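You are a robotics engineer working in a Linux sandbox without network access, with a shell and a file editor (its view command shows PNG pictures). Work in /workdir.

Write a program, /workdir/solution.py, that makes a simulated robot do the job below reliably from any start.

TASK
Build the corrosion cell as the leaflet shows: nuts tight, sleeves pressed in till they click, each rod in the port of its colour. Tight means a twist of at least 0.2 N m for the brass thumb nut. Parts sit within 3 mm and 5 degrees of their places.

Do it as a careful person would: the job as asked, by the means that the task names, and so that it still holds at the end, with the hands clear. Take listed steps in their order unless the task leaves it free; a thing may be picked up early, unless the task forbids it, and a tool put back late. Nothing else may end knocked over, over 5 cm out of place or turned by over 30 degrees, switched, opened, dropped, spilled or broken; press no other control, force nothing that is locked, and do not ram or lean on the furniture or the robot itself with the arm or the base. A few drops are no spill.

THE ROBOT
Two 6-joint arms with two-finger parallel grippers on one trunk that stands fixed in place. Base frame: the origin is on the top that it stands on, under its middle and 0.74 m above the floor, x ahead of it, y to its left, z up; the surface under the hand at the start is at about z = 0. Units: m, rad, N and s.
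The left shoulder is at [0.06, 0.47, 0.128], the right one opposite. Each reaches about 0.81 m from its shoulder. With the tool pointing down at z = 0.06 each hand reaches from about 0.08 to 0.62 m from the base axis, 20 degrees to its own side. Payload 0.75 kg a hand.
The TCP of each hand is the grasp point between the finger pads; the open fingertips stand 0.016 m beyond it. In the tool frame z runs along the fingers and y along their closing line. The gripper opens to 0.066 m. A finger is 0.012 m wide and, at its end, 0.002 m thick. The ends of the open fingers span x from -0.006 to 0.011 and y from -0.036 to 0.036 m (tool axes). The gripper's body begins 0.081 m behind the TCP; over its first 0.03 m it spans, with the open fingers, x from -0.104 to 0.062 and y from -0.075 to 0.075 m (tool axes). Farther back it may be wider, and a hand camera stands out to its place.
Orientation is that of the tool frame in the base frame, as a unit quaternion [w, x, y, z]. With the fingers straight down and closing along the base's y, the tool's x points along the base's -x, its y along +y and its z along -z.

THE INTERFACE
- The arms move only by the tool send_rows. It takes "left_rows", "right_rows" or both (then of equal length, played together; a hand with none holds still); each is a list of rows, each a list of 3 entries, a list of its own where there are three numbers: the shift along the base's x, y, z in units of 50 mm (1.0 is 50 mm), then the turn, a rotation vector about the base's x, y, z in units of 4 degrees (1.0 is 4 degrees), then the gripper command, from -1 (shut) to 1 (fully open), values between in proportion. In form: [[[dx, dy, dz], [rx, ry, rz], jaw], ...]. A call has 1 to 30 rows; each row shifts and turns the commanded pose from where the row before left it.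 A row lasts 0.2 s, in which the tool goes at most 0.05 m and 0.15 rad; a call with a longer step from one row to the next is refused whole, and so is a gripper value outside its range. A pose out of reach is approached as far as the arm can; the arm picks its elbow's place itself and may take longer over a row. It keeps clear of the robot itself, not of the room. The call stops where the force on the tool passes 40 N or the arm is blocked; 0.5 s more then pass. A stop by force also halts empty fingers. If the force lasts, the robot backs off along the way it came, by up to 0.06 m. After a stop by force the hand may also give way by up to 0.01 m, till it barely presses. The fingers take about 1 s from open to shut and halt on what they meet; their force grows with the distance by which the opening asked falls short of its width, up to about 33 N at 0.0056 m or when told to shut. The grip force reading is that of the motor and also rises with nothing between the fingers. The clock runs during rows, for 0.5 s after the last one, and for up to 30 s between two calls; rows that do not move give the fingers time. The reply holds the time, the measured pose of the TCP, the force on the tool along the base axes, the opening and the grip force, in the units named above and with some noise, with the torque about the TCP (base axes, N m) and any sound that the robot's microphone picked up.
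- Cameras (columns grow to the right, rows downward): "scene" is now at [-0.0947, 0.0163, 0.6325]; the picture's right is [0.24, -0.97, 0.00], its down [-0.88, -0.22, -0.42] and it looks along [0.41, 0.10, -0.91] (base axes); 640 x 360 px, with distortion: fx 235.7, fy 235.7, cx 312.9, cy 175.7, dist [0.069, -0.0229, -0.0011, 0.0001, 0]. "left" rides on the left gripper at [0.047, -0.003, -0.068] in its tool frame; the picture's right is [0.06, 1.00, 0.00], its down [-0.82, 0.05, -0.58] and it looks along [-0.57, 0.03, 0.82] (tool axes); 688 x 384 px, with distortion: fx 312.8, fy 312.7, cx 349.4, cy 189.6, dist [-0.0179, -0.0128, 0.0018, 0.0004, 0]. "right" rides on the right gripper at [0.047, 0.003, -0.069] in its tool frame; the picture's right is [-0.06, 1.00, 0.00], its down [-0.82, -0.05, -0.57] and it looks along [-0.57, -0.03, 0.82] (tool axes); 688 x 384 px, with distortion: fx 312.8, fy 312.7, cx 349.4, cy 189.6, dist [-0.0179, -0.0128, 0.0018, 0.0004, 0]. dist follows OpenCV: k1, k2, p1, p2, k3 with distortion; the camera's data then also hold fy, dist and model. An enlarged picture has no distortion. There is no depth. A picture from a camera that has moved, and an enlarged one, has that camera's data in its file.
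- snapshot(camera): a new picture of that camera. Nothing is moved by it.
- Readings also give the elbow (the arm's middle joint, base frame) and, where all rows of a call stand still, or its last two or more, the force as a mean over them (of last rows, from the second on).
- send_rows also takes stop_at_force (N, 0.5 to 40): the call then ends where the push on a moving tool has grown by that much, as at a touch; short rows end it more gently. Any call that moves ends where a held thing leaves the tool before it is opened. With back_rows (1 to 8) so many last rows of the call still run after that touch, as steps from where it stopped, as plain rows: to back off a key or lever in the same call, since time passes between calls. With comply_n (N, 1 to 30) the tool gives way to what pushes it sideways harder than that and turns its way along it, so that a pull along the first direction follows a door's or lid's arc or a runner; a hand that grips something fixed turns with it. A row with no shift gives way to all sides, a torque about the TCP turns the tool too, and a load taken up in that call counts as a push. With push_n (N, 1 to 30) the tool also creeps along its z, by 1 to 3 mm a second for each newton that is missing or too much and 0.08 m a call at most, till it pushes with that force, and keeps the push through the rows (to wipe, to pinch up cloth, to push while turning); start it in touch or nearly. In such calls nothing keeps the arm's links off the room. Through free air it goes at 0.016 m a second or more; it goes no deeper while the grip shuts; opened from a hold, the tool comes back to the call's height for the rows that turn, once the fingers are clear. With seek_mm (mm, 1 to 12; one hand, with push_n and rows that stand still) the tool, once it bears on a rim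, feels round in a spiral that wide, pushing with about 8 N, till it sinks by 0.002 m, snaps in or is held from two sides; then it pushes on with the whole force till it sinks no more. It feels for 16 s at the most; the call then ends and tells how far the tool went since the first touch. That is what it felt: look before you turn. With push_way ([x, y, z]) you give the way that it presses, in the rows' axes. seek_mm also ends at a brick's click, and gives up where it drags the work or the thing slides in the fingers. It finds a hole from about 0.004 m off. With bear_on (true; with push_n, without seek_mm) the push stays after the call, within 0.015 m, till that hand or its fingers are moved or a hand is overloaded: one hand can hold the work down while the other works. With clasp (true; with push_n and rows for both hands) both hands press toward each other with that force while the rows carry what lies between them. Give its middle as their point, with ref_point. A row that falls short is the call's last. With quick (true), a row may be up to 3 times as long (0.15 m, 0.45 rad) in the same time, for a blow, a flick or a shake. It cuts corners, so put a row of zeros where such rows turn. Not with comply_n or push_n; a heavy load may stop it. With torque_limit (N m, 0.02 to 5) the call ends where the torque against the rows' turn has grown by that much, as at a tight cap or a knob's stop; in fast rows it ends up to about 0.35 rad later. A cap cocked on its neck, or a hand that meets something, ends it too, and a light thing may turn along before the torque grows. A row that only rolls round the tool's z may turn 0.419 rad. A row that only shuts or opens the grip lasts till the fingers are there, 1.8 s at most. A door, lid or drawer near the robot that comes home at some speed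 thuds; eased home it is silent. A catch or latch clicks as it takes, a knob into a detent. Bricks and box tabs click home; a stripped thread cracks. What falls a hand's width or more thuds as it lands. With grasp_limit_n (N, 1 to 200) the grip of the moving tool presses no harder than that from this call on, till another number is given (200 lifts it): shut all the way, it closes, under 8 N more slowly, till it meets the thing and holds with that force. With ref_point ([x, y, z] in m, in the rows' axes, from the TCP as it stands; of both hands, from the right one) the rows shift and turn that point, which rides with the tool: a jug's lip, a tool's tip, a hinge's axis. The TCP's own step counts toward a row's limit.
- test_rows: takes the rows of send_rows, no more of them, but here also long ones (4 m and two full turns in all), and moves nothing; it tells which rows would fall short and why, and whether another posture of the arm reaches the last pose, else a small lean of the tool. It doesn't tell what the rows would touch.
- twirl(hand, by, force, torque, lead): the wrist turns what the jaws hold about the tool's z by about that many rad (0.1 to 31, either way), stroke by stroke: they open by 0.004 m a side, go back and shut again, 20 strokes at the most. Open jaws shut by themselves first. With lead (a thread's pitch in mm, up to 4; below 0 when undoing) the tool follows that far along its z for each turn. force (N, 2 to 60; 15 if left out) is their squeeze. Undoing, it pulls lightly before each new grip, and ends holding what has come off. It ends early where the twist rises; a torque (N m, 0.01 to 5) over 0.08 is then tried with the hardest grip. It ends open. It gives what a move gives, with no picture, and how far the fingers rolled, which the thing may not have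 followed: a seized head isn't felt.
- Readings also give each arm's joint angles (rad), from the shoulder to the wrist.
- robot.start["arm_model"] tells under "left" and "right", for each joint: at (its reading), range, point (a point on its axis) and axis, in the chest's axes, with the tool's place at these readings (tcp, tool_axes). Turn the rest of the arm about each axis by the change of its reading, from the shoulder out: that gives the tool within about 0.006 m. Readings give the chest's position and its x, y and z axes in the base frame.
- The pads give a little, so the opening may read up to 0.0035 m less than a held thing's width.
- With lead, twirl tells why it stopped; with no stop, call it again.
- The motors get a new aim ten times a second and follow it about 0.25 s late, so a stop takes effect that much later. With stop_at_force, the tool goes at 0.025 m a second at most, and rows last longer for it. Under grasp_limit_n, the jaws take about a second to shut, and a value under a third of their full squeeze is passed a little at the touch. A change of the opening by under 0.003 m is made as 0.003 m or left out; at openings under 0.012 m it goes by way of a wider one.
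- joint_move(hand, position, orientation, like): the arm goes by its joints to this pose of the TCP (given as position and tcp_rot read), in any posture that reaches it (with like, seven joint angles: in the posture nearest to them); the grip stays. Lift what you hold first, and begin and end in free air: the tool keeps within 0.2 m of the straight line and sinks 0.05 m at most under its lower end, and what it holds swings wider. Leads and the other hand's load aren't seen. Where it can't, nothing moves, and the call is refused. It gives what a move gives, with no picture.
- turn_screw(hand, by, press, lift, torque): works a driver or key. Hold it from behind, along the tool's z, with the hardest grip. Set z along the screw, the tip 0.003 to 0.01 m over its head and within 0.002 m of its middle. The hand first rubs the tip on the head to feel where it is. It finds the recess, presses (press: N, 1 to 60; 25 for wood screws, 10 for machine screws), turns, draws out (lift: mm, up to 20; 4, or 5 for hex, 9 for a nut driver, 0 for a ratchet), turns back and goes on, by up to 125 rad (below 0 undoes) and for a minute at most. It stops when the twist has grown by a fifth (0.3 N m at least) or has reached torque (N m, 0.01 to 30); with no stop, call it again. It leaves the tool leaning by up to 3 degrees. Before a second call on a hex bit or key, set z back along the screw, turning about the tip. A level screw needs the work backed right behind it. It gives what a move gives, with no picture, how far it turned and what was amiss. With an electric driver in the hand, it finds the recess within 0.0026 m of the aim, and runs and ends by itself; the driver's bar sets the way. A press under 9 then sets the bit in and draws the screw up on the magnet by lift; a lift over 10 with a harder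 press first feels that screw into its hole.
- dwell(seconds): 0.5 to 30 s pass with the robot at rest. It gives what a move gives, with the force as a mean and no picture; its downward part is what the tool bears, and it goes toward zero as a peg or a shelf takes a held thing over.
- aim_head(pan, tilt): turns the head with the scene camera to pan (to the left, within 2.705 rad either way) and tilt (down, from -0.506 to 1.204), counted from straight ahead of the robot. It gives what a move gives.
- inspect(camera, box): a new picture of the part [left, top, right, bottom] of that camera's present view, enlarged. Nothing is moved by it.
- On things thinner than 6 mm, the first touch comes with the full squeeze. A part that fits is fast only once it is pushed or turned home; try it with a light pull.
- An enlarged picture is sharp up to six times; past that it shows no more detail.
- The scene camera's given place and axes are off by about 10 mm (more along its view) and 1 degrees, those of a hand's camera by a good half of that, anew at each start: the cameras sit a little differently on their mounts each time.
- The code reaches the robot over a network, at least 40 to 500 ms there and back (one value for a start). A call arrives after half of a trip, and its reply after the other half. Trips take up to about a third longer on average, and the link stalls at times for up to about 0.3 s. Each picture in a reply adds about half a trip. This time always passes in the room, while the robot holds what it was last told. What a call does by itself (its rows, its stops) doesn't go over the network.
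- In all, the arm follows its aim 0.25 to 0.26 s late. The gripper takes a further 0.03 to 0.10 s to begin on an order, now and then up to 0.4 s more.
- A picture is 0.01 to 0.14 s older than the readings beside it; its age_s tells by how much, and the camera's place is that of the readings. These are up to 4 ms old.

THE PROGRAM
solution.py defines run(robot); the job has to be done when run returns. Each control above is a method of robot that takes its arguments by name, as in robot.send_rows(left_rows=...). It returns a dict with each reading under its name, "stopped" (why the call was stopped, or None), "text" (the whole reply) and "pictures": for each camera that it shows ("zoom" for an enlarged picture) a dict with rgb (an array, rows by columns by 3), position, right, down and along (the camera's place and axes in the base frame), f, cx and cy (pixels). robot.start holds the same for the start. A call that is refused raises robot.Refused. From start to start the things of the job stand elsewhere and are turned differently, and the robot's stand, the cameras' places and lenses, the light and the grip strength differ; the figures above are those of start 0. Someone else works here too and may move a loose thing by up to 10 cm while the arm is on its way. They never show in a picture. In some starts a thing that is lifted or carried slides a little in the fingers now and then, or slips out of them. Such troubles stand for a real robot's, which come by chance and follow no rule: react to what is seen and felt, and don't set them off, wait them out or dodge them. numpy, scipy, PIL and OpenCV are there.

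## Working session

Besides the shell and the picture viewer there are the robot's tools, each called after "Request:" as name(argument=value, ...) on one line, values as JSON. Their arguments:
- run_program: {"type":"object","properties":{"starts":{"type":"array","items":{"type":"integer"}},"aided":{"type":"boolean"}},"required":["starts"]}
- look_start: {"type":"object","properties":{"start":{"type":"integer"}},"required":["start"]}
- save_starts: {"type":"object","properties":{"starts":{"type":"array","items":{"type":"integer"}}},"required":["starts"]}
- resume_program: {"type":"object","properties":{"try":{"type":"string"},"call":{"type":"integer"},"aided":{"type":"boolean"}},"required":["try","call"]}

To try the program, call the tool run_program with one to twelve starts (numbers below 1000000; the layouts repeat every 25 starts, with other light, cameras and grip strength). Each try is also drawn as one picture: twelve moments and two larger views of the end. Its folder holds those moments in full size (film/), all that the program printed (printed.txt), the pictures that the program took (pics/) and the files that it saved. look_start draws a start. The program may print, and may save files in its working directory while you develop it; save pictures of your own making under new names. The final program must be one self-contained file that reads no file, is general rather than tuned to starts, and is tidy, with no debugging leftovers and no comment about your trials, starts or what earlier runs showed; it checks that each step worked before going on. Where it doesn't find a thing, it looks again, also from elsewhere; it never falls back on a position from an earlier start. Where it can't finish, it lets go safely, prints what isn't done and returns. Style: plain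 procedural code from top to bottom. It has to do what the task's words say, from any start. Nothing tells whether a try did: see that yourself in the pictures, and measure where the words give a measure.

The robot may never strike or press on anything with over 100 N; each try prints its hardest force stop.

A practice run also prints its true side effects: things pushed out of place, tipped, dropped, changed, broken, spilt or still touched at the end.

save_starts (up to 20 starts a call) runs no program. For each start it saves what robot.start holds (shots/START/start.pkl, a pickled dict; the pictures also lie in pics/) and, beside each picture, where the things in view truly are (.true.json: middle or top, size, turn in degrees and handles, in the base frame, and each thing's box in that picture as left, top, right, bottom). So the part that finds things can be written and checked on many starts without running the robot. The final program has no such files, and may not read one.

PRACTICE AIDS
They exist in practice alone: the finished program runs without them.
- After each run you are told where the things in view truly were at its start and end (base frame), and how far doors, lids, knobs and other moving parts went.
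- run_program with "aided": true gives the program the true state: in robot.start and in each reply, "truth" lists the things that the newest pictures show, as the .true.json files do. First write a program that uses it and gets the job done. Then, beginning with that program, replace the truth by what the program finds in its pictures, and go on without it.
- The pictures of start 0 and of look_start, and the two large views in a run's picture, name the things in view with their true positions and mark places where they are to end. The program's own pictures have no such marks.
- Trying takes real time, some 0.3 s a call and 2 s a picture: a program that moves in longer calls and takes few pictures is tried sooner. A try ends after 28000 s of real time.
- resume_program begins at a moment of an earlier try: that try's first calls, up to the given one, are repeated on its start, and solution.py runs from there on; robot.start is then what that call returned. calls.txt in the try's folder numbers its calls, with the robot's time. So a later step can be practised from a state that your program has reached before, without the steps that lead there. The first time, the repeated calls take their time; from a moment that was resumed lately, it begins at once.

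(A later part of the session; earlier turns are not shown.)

```bash
cd /workdir/runs; for d in $(ls -d * | tail -2); do echo $d; cat $d/log.txt; done
```

```text
009_start13
[3|9]    > aim_head {'pan': 0, 'tilt': 1.0} F [2.6, -1.9, 2.6] w 0.066 | 
[9|20] fingers True (-2.4 1.5 -1.4 | tilt 0.2 -0.6 yaw 0.2)
[10|20] cal 1 (326.8 10.9 -0.5 | tilt 0.9 -1.8 yaw -1.4) 0.94 -> (326.8 10.9 0.0 | tilt 0.0 0.0 yaw -1.4) off [ 0. -0. -0.  0. -0.  0.] tool (0.0 0.0 0.0 | tilt 0.0 -0.0 yaw 0.0)
[12|25] cal 2 (325.9 11.9 2.0 | tilt 1.2 -2.1 yaw -1.9) 0.90 -> (325.9 11.9 0.0 | tilt 0.0 0.0 yaw -1.9) off [ 0. -0. -0.  0. -0.  0.] tool (0.0 0.0 0.0 | tilt 0.0 -0.0 yaw 0.0)
[14|30] cal 3 (325.4 8.4 1.8 | tilt 1.7 -2.2 yaw -2.4) 0.94 -> (325.4 8.4 0.0 | tilt 0.0 0.0 yaw -2.4) off [0. 0. 0. 0. 0. 0.] tool (0.0 0.0 0.0 | tilt 0.0 -0.0 yaw 0.0)
[16|37] cal 4 (322.8 7.7 1.5 | tilt 1.7 -1.3 yaw -1.7) 0.93 -> (322.8 7.7 0.0 | tilt 0.0 0.0 yaw -1.7) off [0. 0. 0. 0. 0. 0.] tool (0.0 0.0 0.0 | tilt 0.0 -0.0 yaw 0.0)
[18|41] cal 5 (321.3 7.5 0.3 | tilt 1.9 -1.4 yaw -1.9) 0.90 -> (321.3 7.5 0.0 | tilt 0.0 0.0 yaw -1.9) off [0. 0. 0. 0. 0. 0.] tool (0.0 0.0 0.0 | tilt 0.0 -0.0 yaw 0.0)
[20|47] nut 6 (452.7 30.1 0.2 | tilt -0.0 -0.1 yaw 16.0) 0.41 (453.0 28.0 0.0 | tilt 0.0 0.0 yaw 16.0)
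[22|52] nut 7 (455.1 29.0 0.3 | tilt 0.0 0.0 yaw 16.0) 0.23 (453.0 28.0 0.0 | tilt 0.0 0.0 yaw 16.0)
[24|56] nut 8 (454.5 29.3 -0.0 | tilt 0.0 0.0 yaw 16.0) 0.20 (453.0 28.0 0.0 | tilt 0.0 0.0 yaw 16.0)
[26|61] sleeve 9 (151.0 -1.5 -1.2 | tilt 0.1 0.0 yaw -144.0) 0.54 (155.0 -4.0 0.0 | tilt 0.0 0.0 yaw -144.0)
[28|65] sleeve 10 (158.8 -3.7 0.8 | tilt 0.1 0.0 yaw -144.0) 0.40 (155.0 -4.0 0.0 | tilt 0.0 0.0 yaw -144.0)
[30|70] sleeve 11 (153.8 0.8 1.8 | tilt 0.0 -0.0 yaw -144.0) 0.48 (155.0 -4.0 0.0 | tilt 0.0 0.0 yaw -144.0)
[32|77] long rod 12 (413.2 -279.4 6.0 | tilt 0.0 -0.0 yaw 8.0) 0.11 (413.0 -280.0 6.0 | tilt 0.0 0.0 yaw 8.0)
[34|82] long rod 13 (414.2 -280.9 6.1 | tilt 0.0 -0.0 yaw 8.0) 0.12 (413.0 -280.0 6.0 | tilt 0.0 0.0 yaw 8.0)
[36|87] long rod 14 (413.2 -279.1 6.1 | tilt -0.0 -0.0 yaw 8.0) 0.13 (413.0 -280.0 6.0 | tilt 0.0 0.0 yaw 8.0)
[43|105] fingers True (-2.5 -0.0 0.5 | tilt -0.1 -0.5 yaw 0.3)
[44|105] cal 15 (378.1 359.2 0.2 | tilt -2.5 -3.0 yaw 41.3) 1.00 -> (378.1 359.2 0.0 | tilt 0.0 0.0 yaw 41.3) off [ 0.  0.  0. -0.  0.  0.] tool (0.0 0.0 0.0 | tilt -0.0 0.0 yaw 0.0)
[46|112] cal 16 (381.2 360.4 3.0 | tilt -2.5 -3.2 yaw 41.2) 1.00 -> (381.2 360.4 0.0 | tilt 0.0 0.0 yaw 41.2) off [ 0.  0. -0. -0. -0.  0.] tool (0.0 0.0 0.0 | tilt -0.0 0.0 yaw 0.0)
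[48|118] cal 17 (377.9 357.4 -2.1 | tilt 0.2 -0.9 yaw 37.1) 0.34 -> (377.9 357.4 0.0 | tilt 0.0 0.0 yaw 37.1) off [-0.  0. -0. -0. -0.  0.] tool (0.0 0.0 0.0 | tilt -0.0 0.0 yaw 0.0)
[50|126] cal 18 (375.6 359.3 0.6 | tilt -1.8 -2.8 yaw 41.2) 1.00 -> (375.6 359.3 0.0 | tilt 0.0 0.0 yaw 41.2) off [-0.  0.  0. -0. -0.  0.] tool (0.0 0.0 0.0 | tilt -0.0 0.0 yaw 0.0)
[52|130] cal 19 (376.0 358.6 2.4 | tilt -1.8 -3.4 yaw 41.1) 1.00 -> (376.0 358.6 0.0 | tilt 0.0 0.0 yaw 41.1) off [-0.  0.  0. -0.  0.  0.] tool (0.0 0.0 0.0 | tilt -0.0 0.0 yaw 0.0)
[52|130] STATE cal call 52
009_start4
[3|8]    > aim_head {'pan': 0, 'tilt': 1.0} F [0.5, -0.4, 3.5] w 0.066 | 
[9|19] fingers True (-4.3 1.6 1.3 | tilt 0.5 -0.1 yaw -0.5)
[10|19] cal 1 (237.4 -30.2 -0.7 | tilt 0.8 0.2 yaw 0.8) 0.94 -> (237.4 -30.2 0.0 | tilt 0.0 0.0 yaw 0.8) off [ 0. -0. -0.  0. -0.  0.] tool (-0.0 0.0 0.0 | tilt 0.0 -0.0 yaw 0.0)
[12|26] cal 2 (236.3 -32.7 1.6 | tilt 1.1 -0.0 yaw 0.9) 0.92 -> (236.3 -32.7 0.0 | tilt 0.0 0.0 yaw 0.9) off [ 0. -0.  0.  0.  0.  0.] tool (0.0 0.0 0.0 | tilt 0.0 -0.0 yaw 0.0)
[14|32] cal 3 (238.6 -31.1 -1.9 | tilt -0.0 0.7 yaw 0.4) 0.95 -> (238.6 -31.1 0.0 | tilt 0.0 0.0 yaw 0.4) off [-0. -0. -0. -0. -0.  0.] tool (0.0 -0.0 0.0 | tilt 0.0 -0.0 yaw 0.0)
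[16|38] cal 4 (241.2 -31.6 -0.1 | tilt 0.5 0.3 yaw 0.9) 0.95 -> (241.2 -31.6 0.0 | tilt 0.0 0.0 yaw 0.9) off [-0. -0. -0. -0. -0.  0.] tool (0.0 -0.0 0.0 | tilt 0.0 -0.0 yaw 0.0)
[18|42] cal 5 (241.0 -33.6 -0.6 | tilt 0.1 0.6 yaw 0.7) 0.94 -> (241.0 -33.6 0.0 | tilt 0.0 0.0 yaw 0.7) off [-0. -0. -0. -0. -0.  0.] tool (0.0 -0.0 0.0 | tilt 0.0 -0.0 yaw 0.0)
[20|48] nut 6 (308.3 -188.2 1.6 | tilt 0.1 -0.0 yaw -60.0) 0.85 (309.0 -187.0 0.0 | tilt 0.0 0.0 yaw -60.0)
[22|53] nut 7 (309.0 -188.1 0.9 | tilt -0.0 -0.0 yaw -60.0) 0.68 (309.0 -187.0 0.0 | tilt 0.0 0.0 yaw -60.0)
[24|58] nut 8 (307.9 -188.9 1.1 | tilt 0.1 -0.0 yaw -60.0) 0.79 (309.0 -187.0 0.0 | tilt 0.0 0.0 yaw -60.0)
[26|64] sleeve 9 (127.0 -79.8 0.2 | tilt -0.0 -0.0 yaw -171.0) 0.65 (126.0 -77.0 0.0 | tilt 0.0 0.0 yaw -171.0)
[28|68] sleeve 10 (127.6 -80.3 1.1 | tilt -0.1 -0.0 yaw -171.0) 0.54 (126.0 -77.0 0.0 | tilt 0.0 0.0 yaw -171.0)
[30|74] sleeve 11 (123.6 -78.7 1.5 | tilt -0.1 0.0 yaw -171.0) 0.50 (126.0 -77.0 0.0 | tilt 0.0 0.0 yaw -171.0)
[32|82] long rod 12 (385.0 -200.8 5.3 | tilt 0.0 -0.1 yaw 1.0) 0.59 (388.0 -201.0 6.0 | tilt 0.0 0.0 yaw 1.0)
[34|86] long rod 13 (385.1 -201.7 5.6 | tilt -0.2 0.1 yaw 1.0) 0.64 (388.0 -201.0 6.0 | tilt 0.0 0.0 yaw 1.0)
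[36|91] long rod 14 (384.5 -200.2 5.7 | tilt -0.1 -0.1 yaw 1.0) 0.60 (388.0 -201.0 6.0 | tilt 0.0 0.0 yaw 1.0)
[43|108] fingers True (-3.9 -0.1 13.1 | tilt 0.2 -0.3 yaw 0.3)
[44|108] cal 15 (288.7 341.6 0.3 | tilt -1.2 3.1 yaw 131.3) 1.00 -> (288.7 341.6 0.0 | tilt 0.0 0.0 yaw 131.3) off [0. 0. 0. 0. 0. 0.] tool (-0.0 -0.0 0.0 | tilt 0.0 0.0 yaw 0.0)
[46|115] cal 16 (282.7 346.4 -4.9 | tilt 0.2 2.8 yaw 131.2) 1.00 -> (282.7 346.4 0.0 | tilt 0.0 0.0 yaw 131.2) off [0. 0. 0. 0. 0. 0.] tool (-0.0 -0.0 0.0 | tilt 0.0 0.0 yaw 0.0)
[48|121] cal 17 (280.5 342.8 0.0 | tilt 0.2 2.1 yaw 130.8) 0.98 -> (280.5 342.8 0.0 | tilt 0.0 0.0 yaw 130.8) off [-0.  0.  0. -0.  0.  0.] tool (-0.0 -0.0 0.0 | tilt 0.0 0.0 yaw 0.0)
[50|128] cal 18 (280.4 341.3 -3.4 | tilt 0.2 3.3 yaw 131.1) 1.00 -> (280.4 341.3 0.0 | tilt 0.0 0.0 yaw 131.1) off [-0.  0.  0. -0.  0.  0.] tool (-0.0 -0.0 0.0 | tilt 0.0 0.0 yaw 0.0)
[52|132] cal 19 (278.7 344.1 -2.4 | tilt 0.4 2.6 yaw 131.0) 1.00 -> (278.7 344.1 0.0 | tilt 0.0 0.0 yaw 131.0) off [-0.  0.  0. -0.  0.  0.] tool (-0.0 -0.0 0.0 | tilt 0.0 0.0 yaw 0.0)
[52|132] STATE cal call 52
```

```bash
cd /workdir && ls && cat build.sh && wc -l src/* my/*.py && cat src/a_geometry.py src/b_parts.py
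```

```text
__pycache__
build.sh
my
pics
runs
shots
solution.py
src
start0
#!/bin/bash
# build.sh [dev main file]  -> solution.py
cd /workdir
if [ -n "$1" ]; then cat src/[a-y]_*.py my/z_hooks.py "$@" > solution.py; else cat src/[a-z]_*.py > solution.py; fi
python3 -m py_compile solution.py && echo built $(wc -l < solution.py)
  148 src/a_geometry.py
  147 src/b_parts.py
  162 src/c_vision.py
  201 src/d_motion.py
  131 src/e_look.py
   14 my/dev.py
   71 my/devlib.py
   27 my/fing0.py
   32 my/fing1.py
   33 my/kin.py
   66 my/lidba.py
   41 my/meas1.py
   13 my/meas2.py
   19 my/meas3.py
   11 my/mont.py
    8 my/show.py
   11 my/tile.py
   26 my/vis0.py
   17 my/x1.py
   22 my/x_common.py
   45 my/z_hooks.py
 1245 total
"""Builds the corrosion cell: jar, gasket, lid, thumb nuts, port sleeves and rods.

The scene camera finds the parts roughly. Each hand camera is calibrated against
its own fingers and a large part, and then measures every part and every seat by
fitting a model of its edges. Poses are 4 x 4 matrices in the base frame.
"""
import math

import cv2
import numpy as np
from scipy.optimize import least_squares
from scipy.spatial.transform import Rotation

MM = 0.001
DEG = math.pi / 180
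UP = np.array([0.0, 0.0, 1.0])


# ---------------------------------------------------------------- poses

def rot_y(a):
    c, s = math.cos(a), math.sin(a)
    return np.array([[c, 0, s], [0, 1, 0], [-s, 0, c]])


def rot_z(a):
    c, s = math.cos(a), math.sin(a)
    return np.array([[c, -s, 0], [s, c, 0], [0, 0, 1]])


def rot_exp(w):
    return cv2.Rodrigues(np.array(w, float))[0]


def rot_log(R):
    return Rotation.from_matrix(R).as_rotvec()


def pose(p=(0, 0, 0), R=None):
    T = np.eye(4)
    T[:3, 3] = p
    if R is not None:
        T[:3, :3] = R
    return T


def inverse(T):
    return pose(-T[:3, :3].T @ T[:3, 3], T[:3, :3].T)


def apply(T, points):
    return np.asarray(points) @ T[:3, :3].T + T[:3, 3]


def shifted(T, d):
    return pose(T[:3, 3] + d, T[:3, :3])


def raised(T, height):
    return shifted(T, height * UP)


def nudged(T, x):
    """T shifted by x[:3] and turned by x[3:] in its own axes."""
    return T @ pose(x[:3], rot_exp(x[3:6]))


def difference(A, B):
    """The nudge that takes pose A to pose B."""
    D = inverse(A) @ B
    return np.r_[D[:3, 3], rot_log(D[:3, :3])]


def upright(x, y, z=0.0, yaw=0.0):
    return pose((x, y, z), rot_z(yaw))


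def yaw_of(T):
    return math.atan2(T[1, 0] - T[0, 1], T[0, 0] + T[1, 1])


def tilt_of(T):
    return math.acos(min(1.0, max(-1.0, T[2, 2])))


def wrap(a):
    return (a + math.pi) % (2 * math.pi) - math.pi


def polar(radius, angle):
    return radius * math.cos(angle), radius * math.sin(angle)


def length(v):
    return float(np.linalg.norm(v))


def apart(A, B):
    """Level distance between two poses."""
    return length(A[:2, 3] - B[:2, 3])


# ---------------------------------------------------------------- the arms

SHOULDER = {"left": np.array([0.06, 0.47, 0.128]), "right": np.array([0.06, -0.47, 0.128])}
UPPER_ARM = np.array([0.05955, 0.0, 0.3])
FOREARM = 0.3
HAND = 0.1997
JOINT_LOW = np.array([-3.05, -1.81, 0.2, -3.05, -1.83, -3.05])
JOINT_HIGH = np.array([3.05, 1.22, 3.1, 3.05, 2.199, 3.05])
CAMERA_MOUNT = {
    side: pose((0.047, -0.0027 * s, -0.0688), rot_z(-3.44 * DEG * s) @ rot_y(-0.6125) @ rot_z(math.pi / 2))
    for side, s in (("left", 1), ("right", -1))}


def forward(side, q):
    R = rot_z(q[0]) @ rot_y(q[1])
    p = SHOULDER[side] + R @ UPPER_ARM
    R = R @ rot_y(q[2])
    p = p + R[:, 2] * FOREARM
    R = R @ rot_z(q[3]) @ rot_y(q[4]) @ rot_z(q[5])
    return pose(p + R[:, 2] * HAND, R)


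def backward(side, T):
    """Joint angles for a tool pose, elbow up; None beyond the arm's length."""
    w = T[:3, 3] - T[:3, 2] * HAND - SHOULDER[side]
    upper, crook = length(UPPER_ARM), math.atan2(UPPER_ARM[0], UPPER_ARM[2])
    c = (w @ w - upper ** 2 - FOREARM ** 2) / (2 * upper * FOREARM)
    if abs(c) > 1:
        return None
    bend = math.acos(c)
    waist = math.atan2(w[1], w[0])
    lean = math.atan2(math.hypot(w[0], w[1]), w[2]) - math.atan2(FOREARM * math.sin(bend), upper + FOREARM * c)
    M = (rot_z(waist) @ rot_y(lean + bend)).T @ T[:3, :3]
    return np.array([waist, lean - crook, bend + crook, math.atan2(M[1, 2], M[0, 2]),
                     math.acos(min(1.0, max(-1.0, M[2, 2]))), math.atan2(M[2, 1], -M[2, 0])])


def tool_axes(heading, pitch=0.0):
    """Fingers down, the camera looking toward heading; with pitch the fingertips lead that way."""
    return rot_z(heading) @ rot_y(math.pi - pitch)


def bearing(side, p):
    return math.atan2(p[1] - SHOULDER[side][1], p[0] - SHOULDER[side][0])


# ---------------------------------------------------------------- the parts
# Sizes in mm, from the middle of each part's foot.

STUDS = [polar(65, a * DEG) for a in (0, 125, -125)]
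PORTS = [("green", (0, 0, 28.2))] + [
    (colour, polar(33, a * DEG) + (10.0,))
    for colour, a in (("red", 72), ("red", 288), ("yellow", 216), ("blue", 144), ("purple", 0))]
SPIGOT = 10 * MM
CAP = 24 * MM


def part_model(rims, flanks, solids, tubes=None, faint=6.0):
    """Edges to be seen, and tubes (x, y, z0, z1, outer radius, inner radius) to keep clear of."""
    tubes = [s + (-99,) for s in solids] if tubes is None else tubes
    rims, flanks, solids, tubes = ([tuple(v * MM for v in e) for e in es] for es in (rims, flanks, solids, tubes))
    return {"rims": rims, "flanks": flanks, "solids": solids, "tubes": np.array(tubes), "faint": faint,
            "middle": float(np.mean([r[2] for r in rims])), "top": max(t[3] for t in tubes),
            "radius": max(math.hypot(t[0], t[1]) + t[4] for t in tubes)}


def rod_model(shaft):
    return part_model([(0, 0, shaft + 24, 7.7), (0, 0, shaft + 0.3, 8), (0, 0, 0.3, 3.8)],
                      [(0, 0, shaft + 1, shaft + 23, 8), (0, 0, 2, shaft - 2, 3.9)],
                      [(0, 0, 0, shaft, 3.9), (0, 0, shaft, shaft + 24, 8), (0, 0, shaft + 24, shaft + 32, 2)])


MODELS = {
    "stand": part_model([(0, 0, 15.4, 77.4), (0, 0, 15.4, 52)] + [(x, y, 120, 3) for x, y in STUDS],
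                        [(x, y, 22, 116, 3.95) for x, y in STUDS],
                        [(0, 0, 0, 15.4, 77.4)] + [(x, y, 0, 119, 3.95) for x, y in STUDS], faint=5.0),
    "jar": part_model([(0, 0, 81.5, 50), (0, 0, 81.5, 47.1), (0, 0, 0.3, 50), (0, 0, 3, 47.1)],
                      [(0, 0, 5, 78, 50)], [], [(0, 0, 0, 82, 50, 47), (0, 0, 0, 3, 50, -99)], faint=2.5),
    "gasket": part_model([(0, 0, 10.9, 55.8), (0, 0, 10.9, 43.8)], [], [], [(0, 0, 0, 11, 56, 44)]),
    "lid": part_model([(0, 0, 10, 78.1), (0, 0, 28.2, 13.7)] + [(x, y, 10, 13.83) for _, (x, y, _) in PORTS[1:]]
                      + [(x, y, 9.5, 4.5) for x, y in STUDS], [],
                      [(0, 0, 0, 9.5, 78), (0, 0, 0, 28.2, 13.9)]),
    "nut": part_model([(0, 0, 15, 12.9), (0, 0, 15, 5), (0, 0, 4, 13.2)], [(0, 0, 5, 14, 13.4)],
                      [(0, 0, 4, 15, 13.2), (0, 0, 0, 4, 9)]),
    "sleeve": part_model([(0, 0, 22.7, 10.3), (0, 0, 22.5, 4.6), (0, 0, 10.3, 10.4), (0, 0, 0.5, 6.8)],
                         [(0, 0, 11, 22, 10.5)], [(0, 0, 10, 22.7, 10.4), (0, 0, 0, 10, 6.9)]),
    "rod": rod_model(91),
    "long rod": rod_model(109),
}

# How each part is gripped: the height of the pinch on the part, how far the fingertips
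# reach past it, its distance from the part's axis, the width there, and the opening before.
GRIPS = {kind: dict(zip(("height", "depth", "aside", "width", "opening"), np.array(values) * MM)) for kind, values in {
    "jar": (66, 10, 48.5, 3, 24), "gasket": (6.5, 4, 50, 12, 26), "lid": (20.5, 6, 0, 28, 44),
    "nut": (10, 6, 0, 27, 42), "sleeve": (17.5, 4.5, 0, 21, 35), "rod": (105, 7, 0, 16, 28),
    "long rod": (123, 7, 0, 16, 28)}.items()}


# ---------------------------------------------------------------- keeping clear

FULL_OPENING = 66 * MM
TIP = np.array([2.5, 0.0, 16.0]) * MM
FINGER_EDGES = np.array([[(7.5, 1.73, 16), (14.91, 17.79, -20)], [(7.5, -0.08, 16), (-2.5, -0.08, 16)],
                         [(-2.5, -0.08, 16), (-18.71, 4.6, -30)]]) * MM


def finger_section(h):
    """Least and most x and y of a shut finger, h mm behind its tip."""
    return -2.5 - 0.352 * h, 7.5 + 0.21 * h + 0.4 * max(0, h - 48), 0.1 * h, min(1.7 + 0.446 * h, 14 + 0.13 * h)


def lattice(x0, x1, y0, y1, z0, z1, step):
    axes = [np.linspace(a, b, int(math.ceil((b - a) / step)) + 1) for a, b in ((x0, x1), (y0, y1), (z0, z1))]
    return np.stack(np.meshgrid(*axes), -1).reshape(-1, 3)


def padded(points, margin):
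    return np.c_[points, np.full(len(points), margin)] * MM


FINGER_POINTS = np.vstack([padded(lattice(*finger_section(h), 16 - h, 16 - h, 5 + 0.1 * h), 0.06 * h)
                           for h in (0, 5, 11, 18, 26, 35, 45, 55, 66, 78)])
BODY_POINTS = np.vstack([
    padded(lattice(-18, 18, -68, 68, -84, -71, 13), 11), padded(lattice(-20, 10, -12, 12, -190, -100, 30), 24),
    padded(lattice(34, 54, 0, 0, -79, -79, 10), 18), padded(lattice(-92, -48, -12, 12, -122, -106, 24), 21)])


def hand_points(opening):
    """Balls (x, y, z, radius) that cover the gripper, in the tool's frame."""
    finger = FINGER_POINTS + (0, opening / 2, 0, 0)
    return np.vstack([finger, finger * (1, -1, 1, 1), BODY_POINTS])


def load_points(kind, grip):
    """Balls that cover a part held at this pose in the tool's frame."""
    points = []
    for x, y, z0, z1, radius, _ in MODELS[kind]["tubes"]:
        a = np.linspace(0, 2 * math.pi, 24 if radius > 0.02 else 6, endpoint=False)
        for z in np.linspace(z0, z1, 2 + int((z1 - z0) / 0.015)):
            points.append(np.c_[x + radius * np.cos(a), y + radius * np.sin(a), np.full(len(a), z)])
    points = apply(grip, np.vstack(points))
    return np.c_[points, np.full(len(points), 0.005)]


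def obstacles(things, without=()):
    """Upright tubes and boxes (pose, half sizes) for the robot's own stand and the things on the bench."""
    tubes = [(0, 0, 0, 0.03, 0.055, -1), (0, 0, 0, 0.13, 0.045, -1)]
    for x, y, _ in SHOULDER.values():
        tubes += [(x, y, 0, 0.02, 0.112, -1), (x, y, 0, 0.16, 0.062, -1)]
    boxes = [(pose((-0.08, 0, 0.36), rot_y(-0.31)), (0.035, 0.035, 0.3))]
    for thing in things:
        T = thing["pose"]
        if any(thing is other for other in without) or T is None:
            continue
        if thing["kind"] == "leaflet":
            boxes.append((T @ pose((0.088, 0, 0.125), rot_y(0.548)), (0.012, 0.22, 0.158)))
            boxes.append((T @ pose((0.14, 0, 0.04)), (0.08, 0.21, 0.05)))
        elif thing["kind"] == "rack":
            boxes.append((T @ pose((0, 0, 0.02)), (0.021, 0.139, 0.023)))
        else:
            for x, y, z0, z1, outer, inner in MODELS[thing["kind"]]["tubes"]:
                low, high = apply(T, [(x, y, z0), (x, y, z1)])
                if tilt_of(T) < 0.3:
                    tubes.append((*(low[:2] + high[:2]) / 2, low[2], high[2], outer, inner))
                else:
                    boxes.append((pose((low + high) / 2, T[:3, :3]), (outer, outer, (z1 - z0) / 2)))
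    return np.array(tubes), boxes


def distances(points, around):
    """Distance from each point to the nearest obstacle, the bench's top included."""
    tubes, boxes = around
    r = np.hypot(points[:, :1] - tubes[:, 0], points[:, 1:2] - tubes[:, 1])
    a = np.maximum(r - tubes[:, 4], tubes[:, 5] - r)
    b = np.maximum(points[:, 2:3] - tubes[:, 3], tubes[:, 2] - points[:, 2:3])
    nearest = np.where((a > 0) & (b > 0), np.hypot(a, b), np.maximum(a, b)).min(1)
    for T, half in boxes:
        e = abs((points - T[:3, 3]) @ T[:3, :3]) - half
        nearest = np.minimum(nearest, np.linalg.norm(np.maximum(e, 0), axis=1) + np.minimum(e.max(1), 0))
    return nearest


def clearance(side, q, T, balls, around):
    """The least gap between the obstacles and the forearm at q or the balls of the hand at T."""
    R = rot_z(q[0]) @ rot_y(q[1])
    elbow = SHOULDER[side] + R @ UPPER_ARM
    forearm = elbow + np.outer((0, 0.1, 0.15, 0.2, 0.25, 0.3), (R @ rot_y(q[2]))[:, 2])
    points = np.vstack([apply(T, balls[:, :3]), forearm])
    radii = np.r_[balls[:, 3], np.full(len(forearm), 0.042)]
    over_bench = (points[:, 2] - radii + np.where(radii < 0.003, 0.006, 0)).min()
    return min(over_bench, (distances(points, around) - radii).min())
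```

```bash
cd /workdir && cat src/c_vision.py src/d_motion.py
```

```text
# ---------------------------------------------------------------- pictures

def given_pose(picture):
    u, _, v = np.linalg.svd(np.c_[picture["right"], picture["down"], picture["along"]])
    return pose(picture["position"], u @ v)


def make_view(picture, camera):
    """A picture with its lens and the pose of its camera."""
    return {"rgb": cv2.GaussianBlur(picture["rgb"].astype(np.float32), (0, 0), 0.7), "camera": camera,
            "f": np.array([picture["f"], picture.get("fy", picture["f"])]),
            "centre": np.array([picture["cx"], picture["cy"]]),
            "dist": np.array(picture.get("dist", np.zeros(5)), float),
            "size": np.array(picture["rgb"].shape[1::-1]), "hidden": None}


def project(view, points):
    """Pixels of points; those far outside the lens's field land far outside the picture."""
    X = (np.asarray(points, float) - view["camera"][:3, 3]) @ view["camera"][:3, :3]
    n = X[..., :2] / np.maximum(X[..., 2:], 0.003)
    x, y, k = n[..., 0], n[..., 1], view["dist"]
    r2 = np.minimum(x * x + y * y, 3.0)
    s = 1 + r2 * (k[0] + r2 * (k[1] + r2 * k[4]))
    xy = np.clip(x * y, -3, 3)
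    bent = np.stack([x * s + 2 * k[2] * xy + k[3] * (r2 + 2 * np.minimum(x * x, 3)),
                     y * s + 2 * k[3] * xy + k[2] * (r2 + 2 * np.minimum(y * y, 3))], -1)
    return np.where(X[..., 2:] > 0.003, view["centre"] + view["f"] * bent, -1e4)


def on_plane(view, pixels, z):
    """Where the rays through these pixels meet the level plane at height z."""
    K = np.array([[view["f"][0], 0, view["centre"][0]], [0, view["f"][1], view["centre"][1]], [0, 0, 1]])
    n = cv2.undistortPoints(np.array(pixels, float).reshape(-1, 1, 2), K, view["dist"]).reshape(-1, 2)
    rays = np.c_[n, np.ones(len(n))] @ view["camera"][:3, :3].T
    eye = view["camera"][:3, 3]
    return eye + rays * ((z - eye[2]) / np.minimum(rays[:, 2], -1e-3))[:, None]


def sample(image, pixels):
    m = np.clip(pixels, -50, 5000).astype(np.float32)
    shape = m.shape[:-1]
    m = m.reshape(-1, shape[-1], 2)
    out = cv2.remap(image, m, None, cv2.INTER_LINEAR, borderMode=cv2.BORDER_REPLICATE)
    return out.reshape(shape + image.shape[2:])


def in_sight(view, pixels, margin=3):
    ok = ((pixels > margin) & (pixels < view["size"] - 1 - margin)).all(-1)
    if view["hidden"] is not None:
        i = np.clip(pixels, 0, view["size"] - 1).astype(int)
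        ok &= view["hidden"][i[..., 1], i[..., 0]] == 0
    return ok


# ---------------------------------------------------------------- fitting edge models
# A model has rims (x, y, z, radius), flanks (x, y, z0, z1, radius) of upright
# cylinders, and solids (x, y, z0, z1, radius) that hide what lies behind them.

def blocked(solids, points, eye):
    """Which points are hidden from the eye by one of these upright cylinders."""
    out = np.zeros(len(points), bool)
    d = eye - points
    dz = np.where(abs(d[:, 2]) < 1e-9, 1e-9, d[:, 2])
    flat = np.maximum((d[:, :2] ** 2).sum(1), 1e-12)
    for x, y, z0, z1, radius in solids:
        a, b = (z0 + 0.3 * MM - points[:, 2]) / dz, (z1 - 0.3 * MM - points[:, 2]) / dz
        first, last = np.maximum(np.minimum(a, b), 0), np.minimum(np.maximum(a, b), 1)
        to = np.array([x, y]) - points[:, :2]
        t = np.clip((to * d[:, :2]).sum(1) / flat, first, np.maximum(first, last))
        out |= (first < last) & (np.linalg.norm(to - t[:, None] * d[:, :2], axis=1) < radius - 0.15 * MM)
    return out


def outline(model, T, view, others=(), spacing=3.0):
    """Visible edge points of a model at pose T: points, tangents (both in its frame) and edge numbers."""
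    eye = apply(inverse(T), view["camera"][:3, 3])
    step = spacing * length(eye - (0, 0, model["middle"])) / view["f"][0]
    points, tangents, numbers = [], [], []
    for x, y, z, radius in model["rims"]:
        a = np.linspace(0, 2 * math.pi, int(np.clip(2 * math.pi * radius / step, 16, 160)), endpoint=False)
        points.append(np.c_[x + radius * np.cos(a), y + radius * np.sin(a), np.full(len(a), z)])
        tangents.append(np.c_[-np.sin(a), np.cos(a), 0 * a])
        numbers.append(np.full(len(a), len(numbers)))
    for x, y, z0, z1, radius in model["flanks"]:
        toward = math.atan2(eye[1] - y, eye[0] - x)
        spread = math.acos(min(1.0, radius / max(math.hypot(eye[0] - x, eye[1] - y), 1e-6)))
        z = np.linspace(z0, z1, int(np.clip((z1 - z0) / step, 4, 30)) if spread > 0.3 else 0)
        both = [np.c_[np.tile(np.add((x, y), polar(radius, toward + s * spread)), (len(z), 1)), z] for s in (1, -1)]
        points.append(np.vstack(both))
        tangents.append(np.repeat([UP, -UP], len(z), axis=0))
        numbers.append(np.full(2 * len(z), len(numbers)))
    points, tangents, numbers = np.vstack(points), np.vstack(tangents), np.concatenate(numbers)
    ok = ~blocked(model["solids"], points, eye) & in_sight(view, project(view, apply(T, points)))
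    for solids, S in others:
        wider = [(x, y, z0 - MM, z1 + MM, r + MM) for x, y, z0, z1, r in solids]
        ok &= ~blocked(wider, apply(inverse(S) @ T, points), apply(inverse(S), view["camera"][:3, 3]))
    return points[ok], tangents[ok], numbers[ok]


def edge_normals(view, T, points, tangents):
    pixels = project(view, apply(T, points))
    along = project(view, apply(T, points + 1e-4 * tangents)) - pixels
    normals = np.c_[along[:, 1], -along[:, 0]]
    return pixels, normals / np.maximum(np.linalg.norm(normals, axis=1), 1e-9)[:, None]


def find_edges(view, pixels, normals, reach):
    """Offset and contrast of the clearest edge near each pixel, along its normal."""
    t = np.arange(-reach - 1, reach + 1.01, 0.5)
    profile = sample(view["rgb"], pixels[:, None] + normals[:, None] * t[:, None])
    level = profile.mean((1, 2))[:, None]
    slope = np.linalg.norm(profile[:, 3:] - profile[:, :-3], axis=2) / np.sqrt(level / 100 + 0.15)
    t = t[:-3] + 0.75
    peak = np.zeros_like(slope)
    peak[:, 1:-1] = slope[:, 1:-1] * (slope[:, 1:-1] >= slope[:, 2:]) * (slope[:, 1:-1] > slope[:, :-2])
    i = np.clip((np.sqrt(peak) / (1 + (t / reach) ** 2)).argmax(1), 1, len(t) - 2)
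    k = np.arange(len(pixels))
    a, b, c = slope[k, i - 1], slope[k, i], slope[k, i + 1]
    return t[i] + 0.25 * np.clip((a - c) / np.minimum(a - 2 * b + c, -1e-6), -1, 1), peak[k, i]


def fit_edges(views, edges_of, guess, doubt, reach, faint=6.0):
    """Moves a pose from the guess till the edges lie on the pictures' edges.

    doubt is the guess's spread along and about its own axes, reach the widest
    search in metres. Returns the pose, the share of edge points that were met
    and the pose's covariance.
    """
    doubt = np.maximum(np.array(doubt, float), 1e-7)
    T, share, weight = guess, 0.0, np.diag(1 / doubt ** 2)
    for part in (1.0, 1.0, 0.6, 0.35, 0.2, 0.1, 0.0, 0.0):
        rows, offsets, trust, scales = [], [], [], []
        for view in views:
            points, tangents = edges_of(T, view)[:2]
            if len(points) < 6:
                continue
            distance = length(apply(T, points.mean(0)) - view["camera"][:3, 3])
            window = max(2.0, part * reach * view["f"][0] / distance)
            pixels, normals = edge_normals(view, T, points, tangents)
            offset, contrast = find_edges(view, pixels, normals, window)
            rows.append(np.stack([((project(view, apply(nudged(T, 1e-5 * e), points)) - pixels) * normals).sum(1)
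                                  for e in np.eye(6)], 1) / 1e-5)
            offsets.append(offset)
            trust.append(np.clip(contrast / faint - 0.5, 0, 1))
            scales.append(np.full(len(points), window / 3))
        if not rows:
            return guess, 0.0, np.diag(doubt ** 2)
        J, offset, trust, scale = np.vstack(rows), *map(np.concatenate, (offsets, trust, scales))
        back, x = difference(T, guess), np.zeros(6)
        for widen in (3, 2, 1, 1, 1):
            w = trust / (1 + ((offset - J @ x) / (scale * widen)) ** 2) ** 2 / (3 * scale) ** 2
            weight = J.T @ (J * w[:, None]) + np.diag(1 / doubt ** 2)
            x = np.linalg.solve(weight, J.T @ (w * offset) + back / doubt ** 2)
        T = nudged(T, x)
        share = float(((abs(offset - J @ x) < 1.0) & (trust > 0.3)).mean()) * min(1.0, len(offset) / 30)
    return T, share, np.linalg.inv(weight)


def fit_model(views, model, guess, doubt, reach, others=()):
    return fit_edges(views, lambda T, view: outline(model, T, view, others), guess, doubt, reach, model["faint"])


# ---------------------------------------------------------------- moving

FRICTION = np.array([2.5, 10, 9, 3, 3, 2]) * 0.001      # how far each joint trails its command, rad
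ENCODER_STEP = 2 * math.pi / 4096
DITHER = (1.6, -1.4, 1.2, -1.0, 0.8, -0.5, 0.0)


class Trouble(Exception):
    """A step did not work out as planned."""


def new_arm(robot, side, things):
    arm = {"robot": robot, "side": side, "things": things, "opening": FULL_OPENING, "load": None, "grip": None,
           "offsets": np.zeros(6), "mount": CAMERA_MOUNT[side], "hand": inverse(CAMERA_MOUNT[side]),
           "sightings": [], "calibrated": False}
    take_reply(arm, robot.start)
    arm["aim"] = arm["q"].copy()
    return arm


def take_reply(arm, reply):
    side = arm["side"]
    q = np.array(reply[side + "_joint angles"])[[0, 1, 3, 4, 5, 6]]
    arm["q"] = np.round(q / ENCODER_STEP) * ENCODER_STEP * ((-1, 1, 1, -1, 1, -1) if side == "left" else 1)
    arm["width"] = reply[side + "_gripper_width"]
    arm["force"] = np.array(reply.get(side + "_mean force", reply[side + "_ft_force"]))
    arm["reply"] = reply
    return reply


def camera_at(arm, q):
    return forward(arm["side"], q + arm["offsets"]) @ arm["mount"]


def hand_at(arm, q=None):
    """Where the hand truly is at these joint readings (the latest, if none are given)."""
    return camera_at(arm, arm["q"] if q is None else q) @ arm["hand"]


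def joints_for(arm, T):
    """The joint readings that put the hand at T; None if the arm cannot take them."""
    q = backward(arm["side"], T @ inverse(arm["mount"] @ arm["hand"]))
    if q is None or (q < JOINT_LOW + 0.03).any() or (q > JOINT_HIGH - 0.03).any() or q[4] < 0.25 or abs(q[3]) > 2:
        return None
    return q - arm["offsets"]


def need_joints(arm, T):
    q = joints_for(arm, T)
    if q is None:
        raise Trouble("a pose is out of the %s arm's reach" % arm["side"])
    return q


def strain(q):
    """How awkward a posture is: nearly stretched, twisted or close to a joint's end."""
    return (6 * max(0, 0.8 - q[2]) ** 2 + 25 * max(0, 0.56 - q[2]) + 0.3 * q[3] ** 2 + 0.02 * q[5] ** 2
            + 8 * max(0, abs(q[5]) - 2.8) + 8 * max(0, q[4] - 2.05) + 3 * max(0, 0.6 - q[4])
            + 4 * max(0, q[2] - 2.75) + 4 * max(0, -1.3 - q[1]))


def rows_between(poses, opening):
    """Rows that lead through these poses."""
    rows, jaw = [], float(np.clip(2 * opening / FULL_OPENING - 1, -1, 1))
    for A, B in zip(poses, poses[1:]):
        shift, turn = B[:3, 3] - A[:3, 3], rot_log(B[:3, :3] @ A[:3, :3].T)
        n = max(1, math.ceil(max(length(shift) / 0.048, length(turn) / 0.145)))
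        rows += [[(shift / n / 0.05).tolist(), (turn / n / (4 * DEG)).tolist(), jaw]] * n
    return rows


def play(arm, path, **options):
    """Runs the joints through a path, a row for each step. Returns why it stopped, or None."""
    side = arm["side"]
    rows = rows_between([forward(side, q) for q in [arm["aim"]] + list(path)], arm["opening"])
    for i in range(0, len(rows), 30):
        reply = take_reply(arm, arm["robot"].send_rows(**{side + "_rows": rows[i:i + 30]}, **options))
        if reply["stopped"]:
            arm["aim"] = arm["q"].copy()
            return reply["stopped"]
    arm["aim"] = arm["q"].copy() if "push_n" in options else np.array(path[-1])
    return None


def play_freely(arm, path):
    stopped = play(arm, path)
    if stopped:
        raise Trouble("the %s arm was stopped on its way: %s" % (arm["side"], stopped))


def set_opening(arm, opening, **options):
    arm["opening"] = opening
    return play(arm, [arm["aim"]], **options)


def learn_sag(arm, gain):
    """Takes over a share of the gap between the joints' readings and what the command should give."""
    arm["aim"] = arm["aim"] + gain * (arm["q"] - arm["aim"])


def against_friction(start, path):
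    """The path with each joint led by its friction while it moves, and centred again at the end."""
    steps = np.diff(np.vstack([start] + list(path)), axis=0)
    lead = FRICTION * np.tanh(steps * len(path) / 0.002)
    return list(np.array(path) + lead) + [path[-1] + lead[-1], path[-1]]


def straight_path(arm, A, B, step):
    shift, turn = B[:3, 3] - A[:3, 3], rot_log(B[:3, :3] @ A[:3, :3].T)
    n = max(1, math.ceil(max(length(shift) / step, length(turn) / (step * 5))))
    return [need_joints(arm, pose(A[:3, 3] + shift * t, rot_exp(turn * t) @ A[:3, :3]))
            for t in np.arange(1, n + 1) / n]


def glide(arm, T, step=0.012):
    """Moves the hand straight to T."""
    play_freely(arm, against_friction(arm["aim"], straight_path(arm, hand_at(arm, arm["aim"]), T, step)))


def dither_to(arm, T):
    """Moves the hand to T close by, shaking the joints to the middle of their friction."""
    path = straight_path(arm, hand_at(arm, arm["aim"]), T, 0.012)
    play_freely(arm, path[:-1] + [path[-1] + (FRICTION + 0.0015) * a for a in DITHER])


def settle(arm, T, level=1.0 * MM, height=1.5 * MM, tries=4):
    """Corrects the hand till it reads as being at T."""
    for attempt in range(tries):
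        error = hand_at(arm)[:3, 3] - T[:3, 3]
        if length(error[:2]) < level and abs(error[2]) < height:
            return
        learn_sag(arm, 0.9 if attempt == 0 else 0.6)
        glide(arm, T)


def balls_of(arm):
    balls = hand_points(max(arm["opening"], arm["width"]))
    return balls if arm["load"] is None else np.vstack([balls, load_points(arm["load"]["kind"], arm["grip"])])


def route(arm, goal):
    """Joint waypoints to the goal that keep clear of everything, by way of raised poses where needed."""
    side, start, balls = arm["side"], arm["aim"], balls_of(arm)
    around = obstacles(arm["things"], [arm["load"]])
    gap = lambda q: clearance(side, q, hand_at(arm, q), balls, around)
    ends = [(hand_at(arm, q)[:3, 3], min(gap(q), 0.015) - 0.002) for q in (start, goal)]

    def is_clear(a, b):
        n = 2 + int(length((b - a) * (0.6, 0.6, 0.45, 0.2, 0.22, 0.11)) / 0.012)
        for t in sorted(np.arange(1, n + 1) / n, key=lambda t: (t * 7.3) % 1):
            q = a + (b - a) * t
            p = hand_at(arm, q)[:3, 3]
            if gap(q) < min([0.022] + [g + 0.15 * max(0, length(p - e) - 0.02) for e, g in ends]):
                return False
        return True

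    def lifts(q):
        """Postures above q: straight up while the arm reaches, then drawn back at the shoulder."""
        chains, T = [[q]], hand_at(arm, q)
        for height in (0.04, 0.08, 0.13, 0.19, 0.26):
            up = joints_for(arm, raised(T, height))
            last = chains[-1][-1]
            if up is None or up[2] < 0.45 or abs(up - last).max() > 0.8:
                up = last + (0, -0.12, 0, 0, min(0.1, max(0, 2.12 - last[4])), 0)
            chains.append(chains[-1] + [up])
        return chains

    ups, downs, known = lifts(start), lifts(goal), {}
    for i, j in sorted(np.ndindex(6, 6), key=lambda ij: (sum(ij), abs(ij[0] - ij[1]))):
        way = ups[i] + downs[j][::-1]
        legs = [("across", i, j)] + [("up", k) for k in range(i)] + [("down", k) for k in range(j)]
        pairs = [(ups[i][-1], downs[j][-1])] + list(zip(ups[i], ups[i][1:])) + list(zip(downs[j], downs[j][1:]))
        if all(known[leg] if leg in known else known.setdefault(leg, is_clear(*pair)) for leg, pair in zip(legs, pairs)):
            return way
    raise Trouble("the %s arm finds no clear way" % side)


def travel_joints(arm, goal):
    """Goes to a posture by a clear route, easing in and out."""
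    way = np.array(route(arm, goal))
    marks = [0.0]
    for a, b in zip(way, way[1:]):
        A, B = forward(arm["side"], a), forward(arm["side"], b)
        marks.append(marks[-1] + max(1e-6, length(B[:3, 3] - A[:3, 3]) / 0.04, abs(b - a).max() / 0.14))
    n = math.ceil(marks[-1] * (1.0 if arm["load"] is None else 1.3)) + 3
    pace = np.minimum(1.0, np.minimum(np.arange(1, n + 1), np.arange(n, 0, -1)) / 3)
    at = np.cumsum(pace) / pace.sum() * marks[-1]
    path = np.stack([np.interp(at, marks, way[:, j]) for j in range(6)], 1)
    play_freely(arm, list(path[:-1]) + [goal + (FRICTION + 0.0015) * a for a in DITHER[2:]])
    learn_sag(arm, 1.0)


def travel(arm, T):
    travel_joints(arm, need_joints(arm, T))


def park(arm):
    """Lifts the arm out of the other's way and of the scene camera's view."""
    travel_joints(arm, np.array([0.55 if arm["side"] == "left" else -0.55, -0.35, 1.5, 0.0, 1.75, 0.0]))
```

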